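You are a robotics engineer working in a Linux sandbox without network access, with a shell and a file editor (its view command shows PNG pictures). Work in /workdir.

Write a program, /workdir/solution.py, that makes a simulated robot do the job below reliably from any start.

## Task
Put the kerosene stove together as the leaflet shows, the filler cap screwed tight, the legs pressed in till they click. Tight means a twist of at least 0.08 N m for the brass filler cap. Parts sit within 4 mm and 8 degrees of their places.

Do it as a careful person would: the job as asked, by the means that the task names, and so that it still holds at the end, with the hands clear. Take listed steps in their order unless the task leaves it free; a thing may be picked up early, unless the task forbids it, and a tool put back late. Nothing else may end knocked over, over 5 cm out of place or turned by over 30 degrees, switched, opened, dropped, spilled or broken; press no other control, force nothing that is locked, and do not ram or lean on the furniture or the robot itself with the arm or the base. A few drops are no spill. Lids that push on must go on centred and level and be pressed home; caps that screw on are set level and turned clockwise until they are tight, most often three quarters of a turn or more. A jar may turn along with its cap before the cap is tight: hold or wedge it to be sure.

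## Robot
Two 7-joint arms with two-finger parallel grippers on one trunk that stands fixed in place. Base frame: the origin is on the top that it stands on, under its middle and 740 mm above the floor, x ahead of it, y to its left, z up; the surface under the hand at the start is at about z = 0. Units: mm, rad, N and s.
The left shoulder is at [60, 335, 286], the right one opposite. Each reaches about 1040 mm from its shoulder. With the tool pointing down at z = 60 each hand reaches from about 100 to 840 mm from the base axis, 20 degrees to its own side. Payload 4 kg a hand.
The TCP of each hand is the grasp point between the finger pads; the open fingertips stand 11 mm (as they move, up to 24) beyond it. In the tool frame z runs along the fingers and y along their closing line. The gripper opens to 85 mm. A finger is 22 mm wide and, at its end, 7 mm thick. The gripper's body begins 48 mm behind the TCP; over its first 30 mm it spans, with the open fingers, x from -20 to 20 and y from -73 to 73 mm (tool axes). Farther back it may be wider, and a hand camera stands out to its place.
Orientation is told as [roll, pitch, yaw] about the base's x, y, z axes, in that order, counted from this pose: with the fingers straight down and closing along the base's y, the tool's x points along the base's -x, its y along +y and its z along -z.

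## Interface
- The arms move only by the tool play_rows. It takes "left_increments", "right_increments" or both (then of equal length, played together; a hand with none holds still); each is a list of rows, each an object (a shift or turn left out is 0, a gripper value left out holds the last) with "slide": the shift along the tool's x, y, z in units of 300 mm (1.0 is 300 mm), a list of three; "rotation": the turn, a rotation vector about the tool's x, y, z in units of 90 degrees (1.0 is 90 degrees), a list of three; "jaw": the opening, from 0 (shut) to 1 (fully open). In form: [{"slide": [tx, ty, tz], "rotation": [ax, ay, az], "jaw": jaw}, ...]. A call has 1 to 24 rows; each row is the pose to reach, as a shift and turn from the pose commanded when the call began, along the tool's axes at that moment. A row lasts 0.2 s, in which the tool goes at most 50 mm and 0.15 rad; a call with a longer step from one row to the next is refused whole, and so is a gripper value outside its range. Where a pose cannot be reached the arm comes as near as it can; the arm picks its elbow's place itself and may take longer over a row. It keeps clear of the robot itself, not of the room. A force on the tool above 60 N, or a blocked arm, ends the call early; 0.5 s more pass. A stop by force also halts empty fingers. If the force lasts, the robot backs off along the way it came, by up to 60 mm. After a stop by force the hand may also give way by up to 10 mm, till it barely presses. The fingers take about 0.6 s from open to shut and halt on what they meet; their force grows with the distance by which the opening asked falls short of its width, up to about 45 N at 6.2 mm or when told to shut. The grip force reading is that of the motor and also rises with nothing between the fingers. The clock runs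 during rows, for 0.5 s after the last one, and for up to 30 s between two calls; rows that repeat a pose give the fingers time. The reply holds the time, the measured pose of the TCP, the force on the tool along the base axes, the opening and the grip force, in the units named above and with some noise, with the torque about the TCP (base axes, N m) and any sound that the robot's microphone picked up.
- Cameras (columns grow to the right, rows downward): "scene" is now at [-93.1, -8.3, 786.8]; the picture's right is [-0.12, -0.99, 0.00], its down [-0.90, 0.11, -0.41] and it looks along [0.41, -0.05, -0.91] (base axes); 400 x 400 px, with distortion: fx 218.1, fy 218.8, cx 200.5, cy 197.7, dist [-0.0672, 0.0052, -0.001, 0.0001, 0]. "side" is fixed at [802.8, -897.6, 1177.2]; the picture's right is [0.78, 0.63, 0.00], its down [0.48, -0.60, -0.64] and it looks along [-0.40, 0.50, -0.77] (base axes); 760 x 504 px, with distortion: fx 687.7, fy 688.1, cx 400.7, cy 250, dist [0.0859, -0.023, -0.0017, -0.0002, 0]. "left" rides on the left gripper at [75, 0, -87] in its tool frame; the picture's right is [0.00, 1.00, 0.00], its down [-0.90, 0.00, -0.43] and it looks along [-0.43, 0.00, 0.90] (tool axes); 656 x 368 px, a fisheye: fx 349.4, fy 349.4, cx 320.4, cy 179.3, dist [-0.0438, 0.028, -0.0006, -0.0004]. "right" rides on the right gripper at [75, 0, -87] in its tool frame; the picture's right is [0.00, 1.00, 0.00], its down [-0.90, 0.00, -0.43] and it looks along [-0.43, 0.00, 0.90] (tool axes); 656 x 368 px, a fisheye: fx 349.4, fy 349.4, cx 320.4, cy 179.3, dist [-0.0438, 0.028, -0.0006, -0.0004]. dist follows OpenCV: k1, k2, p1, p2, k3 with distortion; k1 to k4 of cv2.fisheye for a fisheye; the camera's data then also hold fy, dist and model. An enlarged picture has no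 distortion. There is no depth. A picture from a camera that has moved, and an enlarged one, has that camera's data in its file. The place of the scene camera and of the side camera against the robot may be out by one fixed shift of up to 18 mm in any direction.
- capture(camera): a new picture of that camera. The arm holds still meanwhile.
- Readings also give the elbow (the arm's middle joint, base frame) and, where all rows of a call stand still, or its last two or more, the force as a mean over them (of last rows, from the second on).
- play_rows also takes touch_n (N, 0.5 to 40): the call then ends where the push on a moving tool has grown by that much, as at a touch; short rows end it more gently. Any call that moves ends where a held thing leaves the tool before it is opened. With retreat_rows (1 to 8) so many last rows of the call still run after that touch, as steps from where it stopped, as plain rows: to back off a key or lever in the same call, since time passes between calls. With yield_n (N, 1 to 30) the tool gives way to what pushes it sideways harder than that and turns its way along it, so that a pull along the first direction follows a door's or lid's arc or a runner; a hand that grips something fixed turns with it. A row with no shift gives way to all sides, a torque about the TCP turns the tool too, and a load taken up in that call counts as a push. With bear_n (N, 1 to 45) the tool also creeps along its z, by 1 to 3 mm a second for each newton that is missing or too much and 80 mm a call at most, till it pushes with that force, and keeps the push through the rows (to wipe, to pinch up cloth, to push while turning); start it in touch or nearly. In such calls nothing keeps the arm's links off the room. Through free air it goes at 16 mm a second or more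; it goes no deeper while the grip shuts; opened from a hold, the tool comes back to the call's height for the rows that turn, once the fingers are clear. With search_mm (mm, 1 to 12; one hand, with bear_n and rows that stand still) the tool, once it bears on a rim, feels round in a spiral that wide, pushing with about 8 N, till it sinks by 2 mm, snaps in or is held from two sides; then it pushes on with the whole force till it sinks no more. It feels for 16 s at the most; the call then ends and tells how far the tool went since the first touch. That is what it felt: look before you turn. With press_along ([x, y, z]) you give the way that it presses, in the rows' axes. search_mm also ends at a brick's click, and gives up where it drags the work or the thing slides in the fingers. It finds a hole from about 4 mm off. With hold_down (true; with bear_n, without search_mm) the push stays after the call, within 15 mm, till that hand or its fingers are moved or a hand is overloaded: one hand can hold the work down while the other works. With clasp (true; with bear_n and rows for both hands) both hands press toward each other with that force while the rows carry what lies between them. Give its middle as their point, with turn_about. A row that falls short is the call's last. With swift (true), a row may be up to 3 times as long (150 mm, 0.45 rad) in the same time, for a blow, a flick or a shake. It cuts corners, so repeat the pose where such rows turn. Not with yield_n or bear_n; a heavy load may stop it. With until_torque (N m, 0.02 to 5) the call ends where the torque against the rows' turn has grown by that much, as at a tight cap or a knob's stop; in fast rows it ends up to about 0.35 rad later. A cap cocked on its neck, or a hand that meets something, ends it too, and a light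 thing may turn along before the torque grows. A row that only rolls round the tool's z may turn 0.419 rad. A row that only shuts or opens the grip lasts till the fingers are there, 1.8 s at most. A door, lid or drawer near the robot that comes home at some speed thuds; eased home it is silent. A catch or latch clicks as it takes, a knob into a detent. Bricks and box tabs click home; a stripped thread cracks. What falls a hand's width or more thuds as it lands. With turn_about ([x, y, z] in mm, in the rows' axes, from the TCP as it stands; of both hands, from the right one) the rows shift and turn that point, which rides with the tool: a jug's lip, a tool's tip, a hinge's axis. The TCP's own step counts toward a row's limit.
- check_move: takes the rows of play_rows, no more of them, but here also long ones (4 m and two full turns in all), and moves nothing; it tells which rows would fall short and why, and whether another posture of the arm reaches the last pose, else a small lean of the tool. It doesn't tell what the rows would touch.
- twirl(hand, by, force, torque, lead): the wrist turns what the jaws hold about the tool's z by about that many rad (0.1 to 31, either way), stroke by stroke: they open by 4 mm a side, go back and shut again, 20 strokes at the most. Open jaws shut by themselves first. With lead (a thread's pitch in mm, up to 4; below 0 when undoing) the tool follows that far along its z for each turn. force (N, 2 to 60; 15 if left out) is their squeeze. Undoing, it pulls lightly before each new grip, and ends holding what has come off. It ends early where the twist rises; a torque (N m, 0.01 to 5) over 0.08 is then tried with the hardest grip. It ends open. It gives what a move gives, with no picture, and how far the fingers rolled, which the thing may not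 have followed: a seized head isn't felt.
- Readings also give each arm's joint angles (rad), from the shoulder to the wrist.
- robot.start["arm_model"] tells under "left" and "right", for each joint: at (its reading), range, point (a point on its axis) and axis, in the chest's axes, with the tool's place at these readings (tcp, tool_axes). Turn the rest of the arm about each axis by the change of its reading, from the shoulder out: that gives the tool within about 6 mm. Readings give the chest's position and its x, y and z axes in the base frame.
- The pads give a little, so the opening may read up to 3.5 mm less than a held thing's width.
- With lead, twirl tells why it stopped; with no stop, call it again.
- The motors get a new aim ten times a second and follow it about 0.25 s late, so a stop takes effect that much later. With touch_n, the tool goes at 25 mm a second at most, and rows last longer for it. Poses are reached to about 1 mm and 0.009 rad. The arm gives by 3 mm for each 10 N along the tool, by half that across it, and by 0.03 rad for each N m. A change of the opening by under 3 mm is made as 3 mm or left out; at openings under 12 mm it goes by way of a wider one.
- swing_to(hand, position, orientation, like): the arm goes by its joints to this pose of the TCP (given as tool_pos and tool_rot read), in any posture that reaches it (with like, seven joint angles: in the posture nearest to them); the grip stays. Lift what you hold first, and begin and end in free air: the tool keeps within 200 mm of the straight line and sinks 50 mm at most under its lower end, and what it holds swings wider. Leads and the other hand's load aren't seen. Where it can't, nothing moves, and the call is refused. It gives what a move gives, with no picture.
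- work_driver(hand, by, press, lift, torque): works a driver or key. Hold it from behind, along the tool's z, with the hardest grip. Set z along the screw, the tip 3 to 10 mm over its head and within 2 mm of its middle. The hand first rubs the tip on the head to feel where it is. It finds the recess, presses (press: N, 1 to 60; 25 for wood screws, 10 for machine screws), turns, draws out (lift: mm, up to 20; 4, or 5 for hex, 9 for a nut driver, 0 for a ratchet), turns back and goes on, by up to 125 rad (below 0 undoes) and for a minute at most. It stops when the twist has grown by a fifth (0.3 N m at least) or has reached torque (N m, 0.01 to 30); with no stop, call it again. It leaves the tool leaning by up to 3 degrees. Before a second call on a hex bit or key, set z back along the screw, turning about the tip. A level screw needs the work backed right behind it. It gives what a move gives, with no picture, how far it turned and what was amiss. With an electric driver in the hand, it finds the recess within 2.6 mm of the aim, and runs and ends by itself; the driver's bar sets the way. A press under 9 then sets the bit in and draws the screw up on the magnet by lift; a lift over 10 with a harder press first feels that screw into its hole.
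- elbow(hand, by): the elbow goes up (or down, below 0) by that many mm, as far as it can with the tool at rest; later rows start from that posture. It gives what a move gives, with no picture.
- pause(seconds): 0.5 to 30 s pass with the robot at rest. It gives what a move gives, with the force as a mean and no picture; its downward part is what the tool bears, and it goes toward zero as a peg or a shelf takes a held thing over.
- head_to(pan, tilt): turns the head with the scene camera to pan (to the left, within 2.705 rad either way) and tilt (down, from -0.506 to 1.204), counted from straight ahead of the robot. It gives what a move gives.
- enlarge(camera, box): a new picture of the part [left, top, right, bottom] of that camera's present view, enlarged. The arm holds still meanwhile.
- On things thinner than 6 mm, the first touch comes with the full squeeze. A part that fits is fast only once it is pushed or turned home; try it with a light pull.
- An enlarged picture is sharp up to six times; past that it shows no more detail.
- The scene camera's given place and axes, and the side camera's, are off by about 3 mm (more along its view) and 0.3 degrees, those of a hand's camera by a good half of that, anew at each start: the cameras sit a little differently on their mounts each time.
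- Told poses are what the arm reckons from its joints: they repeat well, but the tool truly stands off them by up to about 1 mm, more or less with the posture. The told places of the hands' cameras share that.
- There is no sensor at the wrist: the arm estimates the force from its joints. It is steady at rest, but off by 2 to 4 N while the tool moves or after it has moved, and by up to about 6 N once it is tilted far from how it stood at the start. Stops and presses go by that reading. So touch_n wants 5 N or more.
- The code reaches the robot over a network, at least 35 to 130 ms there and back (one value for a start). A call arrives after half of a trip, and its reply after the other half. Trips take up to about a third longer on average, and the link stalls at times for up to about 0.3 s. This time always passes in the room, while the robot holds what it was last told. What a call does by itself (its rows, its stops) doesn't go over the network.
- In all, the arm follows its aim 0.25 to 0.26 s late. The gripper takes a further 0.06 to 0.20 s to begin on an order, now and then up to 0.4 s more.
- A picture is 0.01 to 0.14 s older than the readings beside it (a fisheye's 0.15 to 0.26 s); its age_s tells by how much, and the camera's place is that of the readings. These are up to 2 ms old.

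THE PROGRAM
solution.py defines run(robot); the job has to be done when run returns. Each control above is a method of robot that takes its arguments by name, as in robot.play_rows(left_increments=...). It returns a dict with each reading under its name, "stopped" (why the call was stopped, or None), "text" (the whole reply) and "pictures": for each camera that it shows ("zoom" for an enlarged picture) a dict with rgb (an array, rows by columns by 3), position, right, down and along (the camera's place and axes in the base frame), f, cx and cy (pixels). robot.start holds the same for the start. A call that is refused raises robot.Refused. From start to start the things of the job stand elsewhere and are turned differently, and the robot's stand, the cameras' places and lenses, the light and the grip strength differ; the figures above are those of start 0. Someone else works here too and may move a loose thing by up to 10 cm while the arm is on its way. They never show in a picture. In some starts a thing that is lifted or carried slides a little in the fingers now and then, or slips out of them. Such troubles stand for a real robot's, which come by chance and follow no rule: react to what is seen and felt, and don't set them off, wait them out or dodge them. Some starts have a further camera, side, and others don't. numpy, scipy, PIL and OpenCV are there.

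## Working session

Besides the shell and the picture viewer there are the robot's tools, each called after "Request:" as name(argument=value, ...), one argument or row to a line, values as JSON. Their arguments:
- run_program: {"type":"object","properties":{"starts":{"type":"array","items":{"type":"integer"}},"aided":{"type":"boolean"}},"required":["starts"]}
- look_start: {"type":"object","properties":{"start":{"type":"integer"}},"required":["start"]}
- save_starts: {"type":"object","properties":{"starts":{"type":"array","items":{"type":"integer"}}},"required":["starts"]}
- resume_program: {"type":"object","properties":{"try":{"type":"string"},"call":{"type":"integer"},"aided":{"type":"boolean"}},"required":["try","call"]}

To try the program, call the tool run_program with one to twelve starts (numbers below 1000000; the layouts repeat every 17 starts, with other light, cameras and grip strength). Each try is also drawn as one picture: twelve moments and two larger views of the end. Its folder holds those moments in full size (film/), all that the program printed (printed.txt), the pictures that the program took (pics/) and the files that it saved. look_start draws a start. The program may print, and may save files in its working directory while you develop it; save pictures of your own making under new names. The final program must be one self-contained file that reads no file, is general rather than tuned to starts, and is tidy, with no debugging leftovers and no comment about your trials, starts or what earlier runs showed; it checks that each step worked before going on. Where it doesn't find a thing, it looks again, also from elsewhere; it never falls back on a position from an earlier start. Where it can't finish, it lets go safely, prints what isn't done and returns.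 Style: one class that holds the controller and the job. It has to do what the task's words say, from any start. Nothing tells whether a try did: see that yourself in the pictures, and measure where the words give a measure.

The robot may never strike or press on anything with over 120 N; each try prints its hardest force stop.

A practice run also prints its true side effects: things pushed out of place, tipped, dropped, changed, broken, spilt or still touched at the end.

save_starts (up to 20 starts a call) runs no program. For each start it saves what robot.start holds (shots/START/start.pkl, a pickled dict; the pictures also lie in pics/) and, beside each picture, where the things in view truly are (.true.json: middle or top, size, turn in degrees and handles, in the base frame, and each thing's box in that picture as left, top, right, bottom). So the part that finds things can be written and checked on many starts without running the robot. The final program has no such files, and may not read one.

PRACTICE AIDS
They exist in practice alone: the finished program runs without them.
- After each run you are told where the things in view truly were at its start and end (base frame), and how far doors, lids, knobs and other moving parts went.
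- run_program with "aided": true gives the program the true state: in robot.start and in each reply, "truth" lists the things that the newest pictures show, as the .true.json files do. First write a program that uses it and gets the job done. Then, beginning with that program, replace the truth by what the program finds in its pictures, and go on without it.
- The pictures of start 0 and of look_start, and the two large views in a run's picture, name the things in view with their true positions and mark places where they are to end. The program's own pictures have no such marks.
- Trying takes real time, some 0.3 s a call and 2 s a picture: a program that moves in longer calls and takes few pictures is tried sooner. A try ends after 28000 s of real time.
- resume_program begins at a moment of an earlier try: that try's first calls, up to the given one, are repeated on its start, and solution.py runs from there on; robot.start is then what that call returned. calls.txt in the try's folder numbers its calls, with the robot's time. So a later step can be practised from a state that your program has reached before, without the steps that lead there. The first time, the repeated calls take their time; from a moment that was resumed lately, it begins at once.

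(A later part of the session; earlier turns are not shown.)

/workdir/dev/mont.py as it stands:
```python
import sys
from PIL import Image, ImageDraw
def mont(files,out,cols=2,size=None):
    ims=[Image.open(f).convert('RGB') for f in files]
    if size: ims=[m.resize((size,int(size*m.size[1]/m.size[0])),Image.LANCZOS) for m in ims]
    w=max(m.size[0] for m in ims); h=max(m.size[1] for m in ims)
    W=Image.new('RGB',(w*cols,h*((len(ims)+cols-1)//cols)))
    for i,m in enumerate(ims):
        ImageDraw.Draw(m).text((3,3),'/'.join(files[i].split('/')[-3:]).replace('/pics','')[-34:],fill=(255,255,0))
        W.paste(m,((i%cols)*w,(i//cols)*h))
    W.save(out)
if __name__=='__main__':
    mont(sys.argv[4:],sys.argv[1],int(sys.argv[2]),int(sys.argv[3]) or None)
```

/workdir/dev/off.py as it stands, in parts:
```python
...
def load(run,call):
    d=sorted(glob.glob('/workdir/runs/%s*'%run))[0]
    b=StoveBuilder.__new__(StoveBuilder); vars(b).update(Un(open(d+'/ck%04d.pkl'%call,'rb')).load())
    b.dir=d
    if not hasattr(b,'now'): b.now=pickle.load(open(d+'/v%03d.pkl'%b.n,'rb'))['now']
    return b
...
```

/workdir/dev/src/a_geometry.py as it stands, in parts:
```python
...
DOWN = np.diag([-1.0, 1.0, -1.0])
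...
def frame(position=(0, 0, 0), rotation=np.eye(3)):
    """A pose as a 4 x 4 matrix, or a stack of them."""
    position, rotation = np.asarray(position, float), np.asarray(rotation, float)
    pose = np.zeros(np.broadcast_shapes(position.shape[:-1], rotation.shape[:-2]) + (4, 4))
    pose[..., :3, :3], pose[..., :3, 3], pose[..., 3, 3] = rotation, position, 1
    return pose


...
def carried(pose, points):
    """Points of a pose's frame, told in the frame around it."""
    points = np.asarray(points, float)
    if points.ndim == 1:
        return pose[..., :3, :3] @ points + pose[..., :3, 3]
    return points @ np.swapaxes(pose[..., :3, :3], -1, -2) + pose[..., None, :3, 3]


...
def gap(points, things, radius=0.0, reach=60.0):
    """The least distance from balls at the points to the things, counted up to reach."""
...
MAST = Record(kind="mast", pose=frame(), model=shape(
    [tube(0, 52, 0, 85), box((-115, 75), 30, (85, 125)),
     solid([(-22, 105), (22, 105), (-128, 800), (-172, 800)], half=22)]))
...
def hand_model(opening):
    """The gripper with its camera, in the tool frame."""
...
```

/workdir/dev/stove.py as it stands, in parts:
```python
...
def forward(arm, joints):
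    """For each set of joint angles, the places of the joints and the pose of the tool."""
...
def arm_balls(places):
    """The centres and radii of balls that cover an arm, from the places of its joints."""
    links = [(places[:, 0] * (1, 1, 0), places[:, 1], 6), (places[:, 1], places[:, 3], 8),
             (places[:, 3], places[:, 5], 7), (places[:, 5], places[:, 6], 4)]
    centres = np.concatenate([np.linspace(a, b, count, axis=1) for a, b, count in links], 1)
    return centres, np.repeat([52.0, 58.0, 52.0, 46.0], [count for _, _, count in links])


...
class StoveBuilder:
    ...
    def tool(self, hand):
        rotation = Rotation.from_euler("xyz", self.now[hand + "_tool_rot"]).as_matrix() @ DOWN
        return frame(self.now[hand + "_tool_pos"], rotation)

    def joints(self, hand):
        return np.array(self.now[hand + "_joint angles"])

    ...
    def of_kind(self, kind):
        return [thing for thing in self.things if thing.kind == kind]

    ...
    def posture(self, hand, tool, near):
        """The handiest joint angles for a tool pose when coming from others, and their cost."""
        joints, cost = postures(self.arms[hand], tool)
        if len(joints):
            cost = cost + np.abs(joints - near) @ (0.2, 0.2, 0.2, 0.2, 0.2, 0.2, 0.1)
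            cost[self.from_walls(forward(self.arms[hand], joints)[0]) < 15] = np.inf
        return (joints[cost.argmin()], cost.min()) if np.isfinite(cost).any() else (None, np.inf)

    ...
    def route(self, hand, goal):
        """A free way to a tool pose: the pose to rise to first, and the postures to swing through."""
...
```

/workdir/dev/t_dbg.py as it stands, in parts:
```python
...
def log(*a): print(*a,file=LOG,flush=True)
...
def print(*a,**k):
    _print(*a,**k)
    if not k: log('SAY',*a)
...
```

```bash
cd /workdir/runs; cat > /workdir/dev/ex.sh <<'E'
#!/bin/bash
# ex.sh run_start pattern before after [max]: log excerpt
grep -n -m${5:-1} -B$3 -A$4 -E "$2" /workdir/runs/$1/log.txt | grep -v -E '^[0-9]+-  view' | sed 's/.press_along[^]]*\]//; s/; the commanded pose now.*//; s/stopped in row.*changed by as much.*/TOUCH/; s/np.float64//; s/^[0-9]*-//; s/stops so far: [0-9]*//' | cut -c1-${W:-210}
E
chmod +x /workdir/dev/ex.sh; cd /workdir/dev; ./ex.sh 023_start6 'no free way' 16 12; echo; ./ex.sh 023_start4 'no free way' 12 6
```

```text
  #358 570.5 play_ l [255.1, 134.9, 219.0] [-0.009, -0.002, 2.622] F [1.0, 0.6, -2.7] w 28.3   
  #359 574.6 swing l [215.8, 411.6, 177.0] [-0.653, 0.07, -1.264] F [-1.3, -0.2, -1.5] w 28.3  [-0.054, 0.426, 0.387, 2.08, -0.009, 1.306, -1.433] 
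  #360 578.7 swing l [44.1, 448.4, 218.4] [0.003, 1.225, 1.314] F [0.3, -0.3, -3.4] w 28.3  [-0.911, 0.82, 0.764, 2.025, -0.024, 1.642, -2.587] 
  #361 579.8 play_ l [44.4, 446.9, 128.5] [0.0, 1.23, 1.309] F [0.8, -1.1, -3.2] w 28.3   
  fit spreader [80] s=0.71 at [ 41.77 433.98  -0.34] moved [ 1.89  2.27 -0.34] [0. 0. 0.]
  #364 582.4 play_ l [46.0, 450.5, 40.9] [0.002, 1.229, 1.309] F [-1.5, -1.0, -3.9] w 28.3   
  fit spreader [80, 81] s=0.69 at [ 41.55 433.54  -1.45] moved [-0.21 -0.44 -1.11] [0. 0. 0.]
  #367 584.6 play_ l [46.3, 450.3, 39.8] [0.001, 1.225, 1.311] F [-1.8, -0.2, -4.2] w 28.3   
  #368 585.4 play_ l [45.2, 450.2, 39.9] [0.001, 1.225, 1.311] F [-1.5, -1.5, -3.3] w 28.3   
  #369 586.1 play_ l [46.1, 449.1, 39.7] [0.003, 1.225, 1.311] F [-0.8, -0.3, -3.5] w 28.3   
  #370 587.5 play_ l [46.4, 449.3, 27.9] [0.001, 1.225, 1.309] F [-1.0, -0.2, -2.0] w 28.3 {'touch_n': 9}  
  #371 589.0 play_ l [46.5, 449.4, 28.1] [0.001, 1.227, 1.309] F [-1.1, 0.2, -2.6] w 16.1   
  #372 591.4 play_ l [46.3, 449.0, 72.6] [0.002, 1.223, 1.311] F [-1.0, -0.7, -4.5] w 16.1 {'touch_n': 20}  
  #373 594.8 swing r [399.8, -335.0, 390.6] [-0.004, -0.004, 3.141] F [0.3, 0.6, 0.0] w 16.3  [0.019, 0.063, 0.045, 1.525, -0.005, 1.557, 0.024] 
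475:SAY the left hand has no free way
  #374 600.6 play_ l [46.5, 449.1, 28.1] [0.004, 1.228, 1.312] F [-0.3, -1.0, 1.6] w 16.1 {'touch_n': 7}  
  #375 602.3 play_ l [46.6, 449.1, 28.1] [0.004, 1.228, 1.312] F [-0.6, -0.9, -4.2] w 28.3   
  #376 603.5 play_ l [46.1, 448.8, 48.2] [0.004, 1.227, 1.312] F [-1.6, -0.1, -5.0] w 28.3   
  #377 604.6 play_ l [46.1, 448.8, 48.4] [0.016, 1.22, 1.325] F [-1.3, -0.8, -3.1] w 33.1   
  #378 607.6 play_ l [46.1, 448.7, 108.1] [0.014, 1.218, 1.323] F [1.1, -1.2, -3.4] w 33.6 {'touch_n': 15}  
CHECKPOINT 378 step 8 spreader try 2 clock 607.6
PLAN spreader [ 41.55 433.54  11.05] 1 ('left', (17.2), 2, 'tilts', 70, 70) 0.7s
PLAN spreader [ 41.55 433.54  11.05] 24 ('left', (21.8), 2, 'tilts', 70, 70) 0.7s
  #379 610.2 play_ l [45.9, 448.8, 107.8] [0.016, 1.22, 1.323] F [1.1, -1.1, -3.7] w 28.3   
  #380 611.1 swing l [45.3, 449.6, 128.9] [0.014, 1.22, 1.323] F [-1.4, -0.8, -2.9] w 28.3  [-0.972, 1.025, 0.658, 2.014, -0.145, 1.457, -2.595] 
  fit spreader [82] s=0.71 at [ 41.54 433.33  -1.46] moved [-0.01 -0.21 -0.02] [0. 0. 0.]

search wick block ZOOM [(0.34, 0.67, 0.97, [246.0, 316.0, 31.0]), (0.24, 0.46, 0.7, [260.0, 335.0, 31.0]), (0.1, 0.19, 0.75, [245.0, 351.0, 31.0])]
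  #64 106.8 swing l [449.1, 373.8, 370.6] [-0.005, 0.349, -3.141] F [-0.1, -0.5, 1.1] w 85.3  [-0.143, -0.059, 0.009, 1.772, -0.052, 1.084, 0.169] 
search narrow tube  [(0.33, 0.63, 1.0, [322.0, 408.0, 40.0]), (0.33, 0.64, 1.0, [322.0, 408.0, 40.0]), (0.05, 0.2, 1.0, [287.0, 415.0, 40.0])]
search narrow tube ZOOM [(0.36, 0.71, 1.0, [321.0, 408.0, 40.0]), (0.36, 0.71, 1.0, [321.0, 408.0, 40.0]), (0.36, 0.71, 1.0, [321.0, 408.0, 40.0])]
  #68 112.2 swing l [388.6, 84.2, 275.3] [0.0, 0.004, 2.361] F [-1.5, -0.2, 2.0] w 85.3  [0.606, 0.274, -0.044, 1.641, 0.012, 1.223, 0.127] 
  #69 114.9 swing l [130.8, -69.5, 177.8] [-0.002, -0.349, 1.567] F [1.4, -0.8, 3.3] w 85.3  [1.408, 0.611, -0.035, 1.503, 0.068, 1.375, 0.108] 
search rest ZOOM [(0.55, 0.77, 1.0, [135.0, -11.0, 15.0]), (0.55, 0.77, 1.0, [135.0, -11.0, 15.0]), (0.55, 0.76, 1.0, [135.0, -11.0, 15.0])]
  #72 120.0 swing r [300.5, -575.8, 390.2] [0.0, 0.001, -3.138] F [0.7, -1.3, -1.6] w 85.3  [-0.812, 0.07, -0.012, 1.518, 0.0, 1.552, 0.801] 
  #73 121.6 swing r [300.1, -575.9, 390.3] [0.002, 0.001, -3.14] F [0.7, -1.3, -1.5] w 85.3  [-0.812, 0.068, -0.012, 1.52, 0.0, 1.55, 0.801] 
105:SAY the left hand has no free way
  #74 125.3 swing l [374.7, 85.1, 253.9] [-0.012, -0.236, 2.36] F [-2.3, -2.0, 0.1] w 85.3  [0.665, 0.435, -0.031, 1.503, 0.047, 1.438, 0.079] 
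  #75 127.9 swing l [436.3, 355.8, 325.8] [-0.009, -0.117, -3.136] F [0.1, -2.2, 0.5] w 85.3  [-0.061, 0.251, -0.003, 1.511, 0.016, 1.494, 0.052] 
  #76 130.5 swing l [300.3, 575.9, 390.4] [0.002, 0.0, -2.358] F [-1.6, -1.1, 0.7] w 85.3  [-0.731, 0.068, 0.079, 1.52, -0.007, 1.555, 0.026] 
  #77 133.2 swing r [365.6, -329.1, 307.4] [-0.061, -0.096, -2.614] F [-1.8, -0.5, -0.9] w 85.3  [-0.026, 0.094, -0.024, 1.765, -0.002, 1.396, 0.527] 
  #78 136.1 swing r [229.8, -152.7, 234.1] [-0.063, -0.227, -2.082] F [0.8, -0.9, 1.2] w 85.3  [0.73, 0.126, -0.077, 2.011, 0.005, 1.241, 0.243] 
  #79 139.0 swing r [52.8, -163.3, 178.3] [-0.002, -0.347, -1.571] F [0.7, 0.6, 0.0] w 85.3  [1.597, 0.145, 0.007, 2.26, -0.01, 1.084, -0.012] 
```

```bash
cd /workdir/dev; ./ex.sh 023_start4 'does not sit in the hand' 26 24; echo;  ./ex.sh 023_start4 'fell short' 12 3; grep -n CHECKP ../runs/023_start4/log.txt | tail -22 | head -14
```

```text
  #348 588.9 swing r [400.0, -335.5, 391.3] [0.002, 0.004, -3.14] F [-1.5, -0.9, -2.7] w 16.7  [0.072, 0.056, 0.096, 1.531, -0.003, 1.552, 0.026] 
  #349 590.2 play_ l [60.3, 675.3, 391.0] [-0.002, -0.004, -0.791] F [-1.8, -0.2, 2.2] w 62.9   
  #350 592.6 swing l [257.3, 594.1, 271.9] [-0.002, -0.002, -1.443] F [-2.0, 0.7, 0.6] w 62.9  [-0.878, 0.096, 0.061, 1.878, -0.005, 1.171, -0.757] 
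  #351 594.9 swing l [320.7, 407.0, 171.5] [-0.004, 0.003, -2.093] F [-1.3, 0.5, 1.6] w 62.9  [-0.347, 0.12, -0.066, 2.238, 0.017, 0.784, -0.778] 
  fit narrow tube [75] s=0.70 at [323.24 406.19   0.05] moved [ 2.24 -1.33  0.05] [0. 0. 0.]
  #354 597.5 play_ l [324.0, 405.8, 109.0] [-0.004, 0.002, -2.091] F [-1.7, -0.8, 3.1] w 62.9   
  fit narrow tube [75, 76] s=0.61 at [323.28 406.2    0.45] moved [0.03 0.01 0.4 ] [0. 0. 0.]
  #357 599.7 play_ l [323.6, 406.9, 109.5] [-0.002, 0.002, -2.091] F [-1.4, -0.2, 1.9] w 62.9   
  #358 600.5 play_ l [322.8, 406.7, 110.6] [-0.002, 0.002, -2.091] F [0.0, 0.0, -0.2] w 62.9   
  #359 601.2 play_ l [322.9, 405.5, 110.6] [-0.002, 0.002, -2.091] F [-1.7, 0.3, -0.8] w 62.9   
  #360 602.0 play_ l [324.0, 405.7, 109.3] [-0.004, 0.002, -2.091] F [-1.7, -0.3, 0.6] w 62.9   
  #361 604.4 play_ l [323.6, 406.5, 77.6] [-0.004, 0.002, -2.091] F [-2.7, -1.2, 1.6] w 62.9 {'touch_n': 9}  
  #362 606.3 play_ l [323.7, 406.5, 77.8] [-0.002, 0.002, -2.091] F [-2.9, -0.7, 1.9] w 46.9   
  #363 608.6 play_ l [323.6, 406.4, 122.4] [-0.002, 0.002, -2.091] F [-0.7, 1.1, -0.2] w 46.9 {'touch_n': 20}  
  #364 609.8 play_ l [323.1, 406.5, 183.1] [-0.004, 0.002, -2.091] F [-2.0, -1.7, -0.6] w 46.9   
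  #365 612.0 swing l [336.1, 246.1, 193.0] [0.003, 0.002, -2.621] F [-1.6, 1.2, 0.2] w 46.9  [0.222, 0.113, -0.075, 2.155, 0.01, 0.871, -0.824] 
  #366 614.2 swing l [254.7, 97.7, 203.6] [-0.002, -0.005, 3.131] F [0.5, 1.4, -0.3] w 47.3  [0.852, 0.129, -0.017, 2.089, 0.0, 0.927, -0.859] 
  #367 615.3 pause l [255.0, 98.2, 203.7] [-0.003, -0.003, 3.132] F [0.5, 1.3, 0.0] w 47.3   
  fit narrow tube [77] s=0.20 at [252.46  97.29 125.31] moved [-1.68 -1.15 -1.04] [0.05 0.24 0.  ]
  fit narrow tube [77] s=0.21 at [258.67  98.97 124.76] moved [4.52 0.53 1.41] [ 0.12 -3.01 -0.01]
  fit narrow tube [77] s=0.25 at [256.63  98.53 105.02] moved [ 2.48  0.09 -9.33] [ 0.42 -1.63 -0.01]
  fit narrow tube [77] s=0.22 at [251.58  97.01 102.08] moved [-2.56 -1.43 -0.27] [-0.64  2.08  0.  ]
  fit narrow tube [77] s=0.21 at [258.5   98.92 124.37] moved [4.35 0.48 1.02] [ 0.1  -3.02 -0.01]
459:SAY the narrow tube does not sit in the hand as it did
  #369 618.7 swing l [336.4, 246.9, 195.1] [0.0, 0.0, -2.618] F [-4.2, -0.8, 0.4] w 47.3  [0.339, 0.108, 0.056, 2.15, -0.007, 0.885, -0.803] 
  #370 620.8 swing l [323.9, 406.9, 187.8] [-0.004, 0.005, -2.091] F [-1.1, -2.4, 0.2] w 47.3  [-0.171, 0.089, 0.119, 2.203, -0.005, 0.85, -0.757] 
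  #371 622.0 play_ l [323.4, 406.1, 127.3] [-0.003, 0.005, -2.093] F [-2.1, -1.4, 1.1] w 47.3   
  #372 625.1 play_ l [323.3, 405.9, 96.3] [-0.005, 0.004, -2.093] F [-0.8, 0.1, 2.8] w 47.3 {'touch_n': 7}  TOUCH
  #373 642.1 play_ l [323.8, 405.4, 92.2] [0.002, 0.007, -2.077] F [-0.2, -2.0, 7.5] w 46.9 {'bear_n': 9, , 'search_mm': 3.5}  the left tool went since the first touch: [0.5, -0.5, -3.9]
  #374 644.7 play_ l [322.1, 406.1, 92.3] [-0.004, 0.004, -2.095] F [-0.8, 1.0, 1.6] w 46.9 {'bear_n': 2, }  
  #375 645.8 play_ l [322.4, 405.9, 92.2] [-0.002, 0.004, -2.095] F [-0.6, -1.8, 2.5] w 46.9 {'touch_n': 7}  TOUCH
SAY the narrow tube does not go down where it should
  #376 646.9 play_ l [322.3, 405.7, 92.2] [-0.002, 0.004, -2.095] F [-1.5, 0.5, 2.3] w 46.9 {'touch_n': 7}  TOUCH
  #377 648.0 play_ l [322.2, 405.7, 92.1] [-0.002, 0.004, -2.095] F [-1.4, 0.8, 1.7] w 62.9   
  #378 649.6 play_ l [322.7, 405.4, 134.6] [-0.002, 0.004, -2.095] F [-1.5, 0.1, 0.0] w 62.9   
  #379 650.8 play_ l [322.8, 405.4, 134.7] [-0.002, 0.004, -2.095] F [-1.3, -0.5, -0.1] w 67.7   
  #380 653.8 play_ l [322.7, 406.2, 194.7] [0.0, 0.005, -2.094] F [-2.8, -0.2, 0.7] w 67.7 {'touch_n': 15}  
CHECKPOINT 380 step 7 narrow tube try 2 clock 653.8
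  #381 658.7 swing l [299.3, 424.0, 370.4] [0.005, 0.347, -3.14] F [0.0, -1.5, 0.9] w 67.7  [-0.618, -0.363, 0.005, 1.991, -0.215, 1.237, 0.665] 
search narrow tube  [(0.27, 0.55, 1.0, [311.0, 415.0, 24.0]), (0.23, 0.55, 1.0, [311.0, 415.0, 24.0]), (0.08, 0.17, 0.97, [302.0, 403.0, 40.0])]
search narrow tube ZOOM [(0.33, 0.67, 1.0, [311.0, 415.0, 24.0]), (0.33, 0.67, 1.0, [311.0, 415.0, 24.0]), (0.27, 0.67, 1.0, [311.0, 415.0, 24.0])]
  #385 664.3 swing l [360.6, 386.0, 207.7] [0.002, -0.347, 2.62] F [-3.3, -1.6, 2.7] w 67.7  [-0.04, 0.335, -0.037, 1.864, 0.192, 1.253, 0.438] 
search narrow tube ZOOM [(0.35, 0.68, 1.0, [312.0, 414.0, 24.0]), (0.35, 0.68, 1.0, [312.0, 414.0, 24.0]), (0.26, 0.68, 1.0, [312.0, 414.0, 24.0])]
PLAN narrow tube [312.15 414.49  24.  ] 1 ('right', (8.5), 2, 'tilts', 20, 70) 1.2s
PLAN narrow tube [312.15 414.49  24.  ] 16 ('right', (8.3), 12, 'tilts', 20, 70) 1.3s

TRUTH [('iron pot rest', [311.0, 122.0, 197.0], 60.0, 0)] mine [310.33 122.74 197.  ]
CHECKPOINT 704 step 15 rest try 1 clock 1160.9
PLAN rest [134.56 -11.17  15.  ] 1 ('left', (14.1), 101, 'tilts', 45, 45) 0.3s
  #705 1163.8 play_ l [318.7, 137.6, 252.3] [0.012, -0.518, -2.107] F [-0.7, -0.7, -0.5] w 53.0   
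  #706 1167.0 swing l [250.9, -16.7, 376.2] [0.0, 0.002, 3.138] F [1.7, 1.3, -0.9] w 53.0  [1.002, 0.197, -0.08, 1.415, 0.016, 1.529, -1.079] 
  #707 1171.0 swing l [145.3, -100.3, 104.0] [0.004, -0.787, 1.691] F [-1.0, 1.7, 7.7] w 53.0  [1.4, 1.122, 0.01, 0.93, 0.03, 1.876, 0.054] 
  fit rest [132] s=0.75 at [134.16 -14.32  -0.46] moved [-0.4  -3.15 -0.46] [ 0.   0.  -0.2]
  #710 1173.1 play_ l [143.7, -89.7, 92.4] [0.004, -0.787, 1.693] F [-2.0, -0.4, 3.9] w 53.0   left hand out of reach, approached as far as the arm can: row 1 (row 1: the arm would meet the other arm; short by 
  #711 1173.9 play_ l [143.7, -89.8, 92.5] [0.004, -0.787, 1.693] F [-1.8, -0.2, 3.6] w 53.0   left hand out of reach, approached as far as the arm can: row 1 (row 1: the arm would meet the other arm; short by 
  #712 1174.7 play_ l [143.7, -89.8, 92.5] [0.004, -0.787, 1.693] F [-1.9, -0.2, 3.9] w 53.0   left hand out of reach, approached as far as the arm can: row 1 (row 1: the arm would meet the other arm; short by 
  #713 1175.5 play_ l [143.7, -89.8, 92.5] [0.004, -0.787, 1.693] F [-1.8, -0.2, 3.8] w 53.0   left hand out of reach, approached as far as the arm can: row 1 (row 1: the arm would meet the other arm; short by 
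882:SAY the left hand fell short
  #714 1176.6 play_ l [143.7, -89.8, 92.4] [0.004, -0.787, 1.693] F [-1.9, -0.2, 3.6] w 58.1   
  #715 1179.6 play_ l [149.0, -131.0, 135.1] [0.002, -0.787, 1.693] F [-2.1, 0.5, 3.0] w 58.1 {'touch_n': 15}  
CHECKPOINT 715 step 15 rest try 2 clock 1179.6
514:CHECKPOINT 415 step 7 narrow tube try 3 clock 715.7
530:CHECKPOINT 428 step 7 narrow tube try 4 clock 737.8
565:CHECKPOINT 456 step 7 narrow tube try 5 clock 783.8
603:CHECKPOINT 487 step 8 spreader try 1 clock 827.2
641:CHECKPOINT 515 step 9 wide tube try 1 clock 865.1
669:CHECKPOINT 537 step 10 leg try 1 clock 898.0
720:CHECKPOINT 578 step 11 leg try 1 clock 961.8
766:CHECKPOINT 618 step 12 leg try 1 clock 1021.6
807:CHECKPOINT 653 step 13 ring try 1 clock 1078.2
837:CHECKPOINT 677 step 14 rest try 1 clock 1113.5
871:CHECKPOINT 704 step 15 rest try 1 clock 1160.9
885:CHECKPOINT 715 step 15 rest try 2 clock 1179.6
898:CHECKPOINT 725 step 15 rest try 3 clock 1190.9
904:CHECKPOINT 728 step 15 rest try 4 clock 1195.6
```

```bash
cd /workdir/dev; cat > w.py <<'E'
from off import *
b=load('023_start6',378)
hand,goal=b.goals[-1]
print(hand,goal.round(2))
sp=b.of_kind('spreader')[0]
now=dict(b.now); now.update({'left_tool_pos':[46.3,449.0,72.6],'left_gripper_width':16.1})
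b.now=now
j,_=b.posture('left',b.tool('left'),b.joints('left')); now['left_joint angles']=j; print(j)
b.held['left']=sp
room=b.room
def r(hand,joints,other=(),floor=0.0):
    v=room(hand,joints,other,floor); J=np.atleast_2d(joints)
    if len(J)>1:
        each=[room(hand,q,other,floor) for q in J]; k=int(np.argmin(each)); print('   path',len(J),'min %.1f at %d'%(v,k),forward(b.arms[hand],J[k])[1][0][:3,3].round())
    else: print('pose %.1f'%v,J[0])
    return v
b.room=r
print(b.route('left',goal))
E
python3 w.py | head -50;  python3 mont.py /tmp/m.jpg 2 700 ../runs/023_start4/o077.jpg ../runs/023_start4/o076.jpg
```

```text
left [[  0.33  -0.26   0.91  10.85]
 [ -0.09  -0.97  -0.24 137.46]
 [  0.94   0.    -0.34  79.55]
 [  0.     0.     0.     1.  ]]
[-1.03  1.14  0.56  1.98 -0.2   1.36 -2.63]
pose 21.1 [-1.03  1.14  0.56  1.98 -0.2   1.36 -2.63]
pose 21.7 [ 2.58  1.08 -0.29  2.13  0.74  1.35  2.91]
   path 154 min -68.2 at 128 [138. 174.  96.]
pose 21.7 [ 2.58  1.08 -0.29  2.13  0.74  1.35  2.91]
   path 153 min -77.3 at 128 [134. 171. 118.]
pose 21.7 [ 2.58  1.08 -0.29  2.13  0.74  1.35  2.91]
   path 153 min -70.4 at 122 [155. 189. 149.]
pose 21.7 [ 2.4   1.16 -0.55  2.12  0.83  1.53  2.73]
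   path 151 min -73.1 at 121 [153. 190. 182.]
pose 21.7 [ 2.58  1.08 -0.29  2.13  0.74  1.35  2.91]
   path 226 min -57.9 at 126 [-122.  -18.  351.]
pose 21.7 [ 2.58  1.08 -0.29  2.13  0.74  1.35  2.91]
   path 221 min -56.8 at 124 [-130.  -14.  355.]
pose 21.7 [ 2.58  1.08 -0.29  2.13  0.74  1.35  2.91]
   path 217 min -56.4 at 122 [-128.  -13.  356.]
pose 21.7 [ 2.4   1.16 -0.55  2.12  0.83  1.53  2.73]
   path 214 min -56.4 at 119 [-126.  -13.  357.]
pose 21.7 [ 2.4   1.16 -0.55  2.12  0.83  1.53  2.73]
   path 212 min -55.8 at 118 [-124.  -13.  357.]
pose 21.7 [ 2.58  1.08 -0.29  2.13  0.74  1.35  2.91]
   path 226 min -61.1 at 135 [-126.  -17.  352.]
pose 21.7 [ 2.58  1.08 -0.29  2.13  0.74  1.35  2.91]
   path 222 min -59.3 at 133 [-124.  -16.  353.]
pose 21.7 [ 2.58  1.08 -0.29  2.13  0.74  1.35  2.91]
   path 217 min -57.6 at 130 [-122.  -16.  354.]
pose 21.7 [ 2.4   1.16 -0.55  2.12  0.83  1.53  2.73]
   path 214 min -55.8 at 128 [-120.  -16.  354.]
pose 21.7 [ 2.4   1.16 -0.55  2.12  0.83  1.53  2.73]
   path 211 min -53.7 at 126 [-118.  -16.  355.]
pose 21.7 [ 2.58  1.08 -0.29  2.13  0.74  1.35  2.91]
   path 226 min -59.6 at 153 [-125.  -17.  352.]
pose 21.7 [ 2.58  1.08 -0.29  2.13  0.74  1.35  2.91]
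   path 222 min -57.9 at 151 [-123.  -17.  352.]
pose 21.7 [ 2.58  1.08 -0.29  2.13  0.74  1.35  2.91]
   path 217 min -55.8 at 148 [-120.  -17.  353.]
pose 21.7 [ 2.4   1.16 -0.55  2.12  0.83  1.53  2.73]
   path 215 min -55.4 at 147 [-127.  -13.  357.]
pose 21.7 [ 2.4   1.16 -0.55  2.12  0.83  1.53  2.73]
   path 211 min -55.0 at 145 [-126.  -13.  358.]
pose 21.7 [ 2.58  1.08 -0.29  2.13  0.74  1.35  2.91]
   path 226 min -68.0 at 190 [ 86.  95. 110.]
pose 21.7 [ 2.58  1.08 -0.29  2.13  0.74  1.35  2.91]
   path 222 min -70.7 at 185 [ 90.  98. 129.]
pose 21.7 [ 2.58  1.08 -0.29  2.13  0.74  1.35  2.91]
   path 217 min -65.0 at 181 [ 88. 105. 151.]
```

View /tmp/m.jpg

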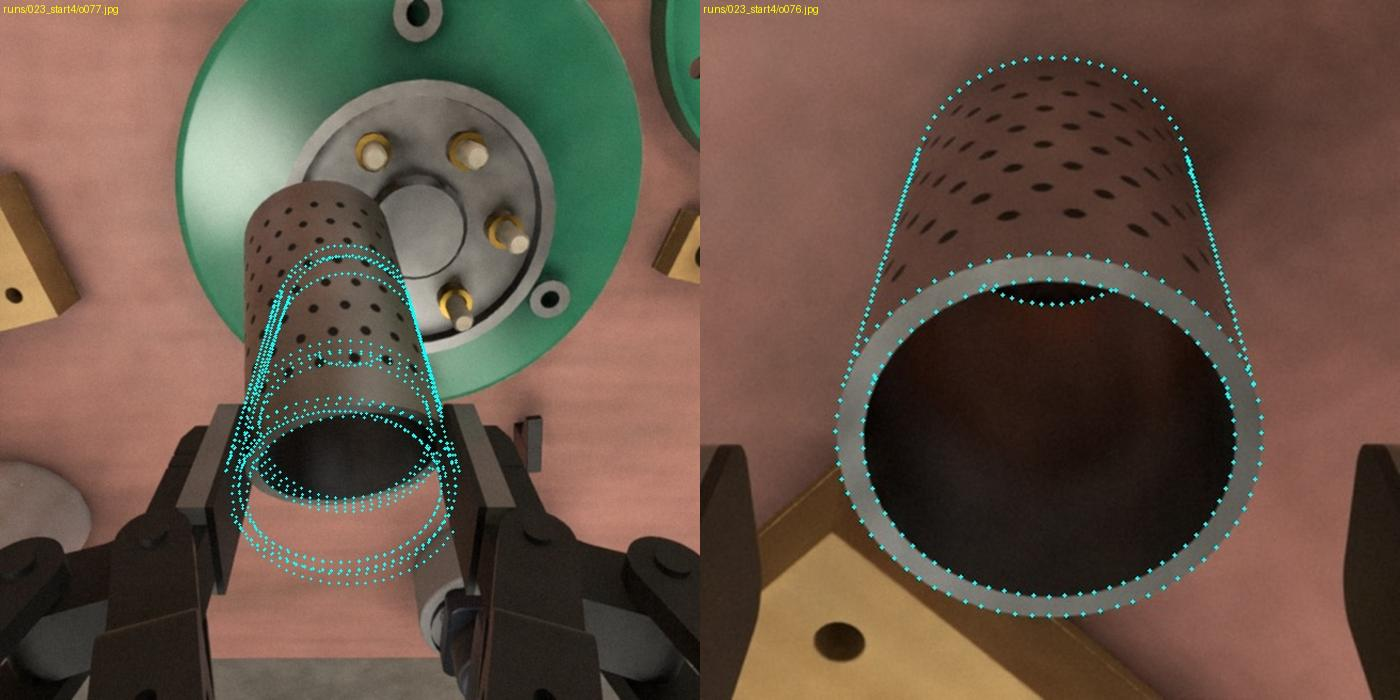

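```bash
cd /workdir/dev; grep -n -E '#71[0-3] ' ../runs/023_start4/log.txt | cut -c150-330 | head -2; cat > w.py <<'E'
from off import *
b=load('023_start4',715)
body=b.body('right'); print(b.joints('right'),b.joints('left'))
for p in ([145.3,-100.3,104],[143.7,-89.8,92.4],[149,-131,135]):
    T=frame(p,Rotation.from_euler('xyz',[0.004,-0.787,1.693]).as_matrix()@DOWN)
    j,_=b.posture('left',T,b.joints('left'))
    pts=carried(T,hand_model(53).skin); balls,r=arm_balls(forward(b.arms['left'],j)[0])
    print(p,j,[round(float(gap(pts,[t])),1) for t in body],[round(float(gap(balls[:,6:],[t],r[6:])),1) for t in body], gap(balls[:,6:],[MAST],r[6:]),gap(pts,[MAST]))
E
python3 w.py; ./ex.sh 023_start4 'narrow tube is not where' 16 1;  ./ex.sh 023_start4 'tank is not where' 9 1
```

```text
rm can: row 1 (row 1: the arm would meet the other arm; short by 11.0 mm and 0.0 rad)
rm can: row 1 (row 1: the arm would meet the other arm; short by 22.0 mm and 0.0 rad)
[-0.43  0.07  0.12  1.52 -0.01  1.55  0.56] [1.4  1.18 0.01 0.7  0.03 2.05 0.06]
[145.3, -100.3, 104] [ 1.4   1.12 -0.    0.93  0.04  1.87  0.05] [30.8, 58.0, 60.0, 60.0, 60.0] [14.3, 7.2, 60.0, 60.0, 60.0] 60.0 60.0
[143.7, -89.8, 92.4] [ 1.4   1.11 -0.    1.    0.03  1.82  0.05] [36.6, 60.0, 60.0, 60.0, 60.0] [14.6, 8.4, 60.0, 60.0, 60.0] 60.0 52.712096665694816
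  #413 712.6 play_ r [470.2, 226.9, 73.8] [-0.009, -1.218, -0.255] F [-0.2, -2.3, 2.6] w 47.9 {'touch_n': 7}  
  #414 714.2 play_ r [470.2, 226.7, 73.7] [-0.005, -1.218, -0.258] F [0.8, -1.4, -1.4] w 62.9   
  #415 715.7 play_ r [469.8, 226.6, 104.3] [-0.007, -1.218, -0.256] F [0.1, -2.8, -2.7] w 62.9   
CHECKPOINT 415 step 7 narrow tube try 3 clock 715.7
PLAN narrow tube [482.45 224.1   40.  ] 1 ('left', (1.0), 7, 'tilts', 0, 0) 0.1s
  #416 717.0 play_ r [469.4, 225.8, 133.6] [-0.007, -1.216, -0.255] F [0.6, -3.5, -2.3] w 62.9   
  #417 719.7 swing r [557.4, -162.8, 274.8] [0.199, -0.63, -1.52] F [-1.5, -0.7, -1.4] w 62.9  [0.668, 0.639, -0.01, 1.267, 0.632, 1.478, 0.871] 
  #418 722.3 swing r [400.0, -335.6, 389.9] [0.0, -0.001, -2.358] F [-1.9, -1.1, -1.6] w 62.9  [0.031, 0.061, 0.054, 1.531, -0.002, 1.552, 0.808] 
  #419 723.5 play_ l [60.1, 674.9, 390.7] [-0.001, 0.002, -2.354] F [0.4, -1.1, 0.8] w 62.9   
  #420 726.5 swing l [380.4, 579.6, 283.2] [-0.007, -0.009, 3.014] F [-1.3, 0.9, 0.1] w 62.9  [-0.641, 0.26, 0.021, 1.634, 0.007, 1.25, 0.787] 
  #421 729.4 swing l [482.1, 223.6, 171.3] [0.004, -0.002, 2.093] F [-1.2, 1.0, -0.1] w 62.9  [0.215, 0.449, -0.04, 1.749, 0.021, 0.948, 0.787] 
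  fit narrow tube [83] s=0.73 at [480.92 223.75   0.03] moved [-1.54 -0.35  0.03] [0. 0. 0.]
  #424 732.0 play_ l [481.5, 223.6, 109.9] [0.0, 0.0, 2.094] F [-0.8, -1.9, 2.0] w 62.9   
  fit narrow tube [83, 84] s=0.38 at [480.93 223.74   0.08] moved [ 0.01 -0.02  0.05] [0. 0. 0.]
527:SAY the narrow tube is not where it was
  #427 734.8 play_ l [481.4, 223.6, 109.8] [-0.002, 0.0, 2.094] F [-0.7, -1.9, 2.1] w 67.7   
  #444 763.1 play_ l [495.7, 151.4, 76.3] [0.002, 0.001, 0.523] F [-0.8, -1.5, 0.5] w 47.3   
  #445 765.5 play_ l [495.7, 151.6, 121.7] [0.002, 0.001, 0.523] F [-0.6, -0.8, -0.1] w 47.3 {'touch_n': 20}  
  #446 766.5 play_ l [495.1, 151.7, 150.8] [0.002, 0.001, 0.523] F [-1.8, -0.3, 0.5] w 47.3   
  #447 768.3 swing l [322.5, 106.6, 202.4] [0.003, 0.006, 0.248] F [-1.2, 1.2, 2.2] w 47.3  [0.686, 0.22, -0.016, 1.977, 0.002, 0.949, 2.192] 
  #448 769.3 pause l [322.9, 106.6, 203.3] [0.003, 0.004, 0.248] F [-1.4, 0.2, 1.3] w 47.3   
  fit narrow tube [90] s=0.70 at [322.8  106.47 127.04] moved [ 0.04 -0.34 -0.02] [ 0.15  0.01 -0.  ]
  fit tank [90] s=0.07 at [291.6   96.8   -0.02] moved [ 2.79 -1.21  0.29] [-0.   -0.   -0.62]
  fit tank [90] s=0.09 at [293.3  108.75   0.52] moved [ 4.48 10.74  0.83] [ 0.   -0.   -2.12]
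557:SAY the tank is not where it was
  #450 771.9 swing l [496.1, 151.9, 156.2] [0.002, 0.0, 0.522] F [-0.3, -1.3, 1.6] w 47.3  [0.36, 0.538, -0.04, 1.651, 0.028, 0.955, 2.21] Traceback (most recent call last):
  File "/workdir/dev/w.py", line 7, in <module>
    pts=carried(T,hand_model(53).skin); balls,r=arm_balls(forward(b.arms['left'],j)[0])
                                                          ~~~~~~~^^^^^^^^^^^^^^^^^^
  File "/workdir/dev/stove.py", line 869, in forward
    rotation = rotation @ turn(arm.axes[joint], joints[:, joint])
                                                ~~~~~~^^^^^^^^^^
IndexError: index 1 is out of bounds for axis 1 with size 1
```

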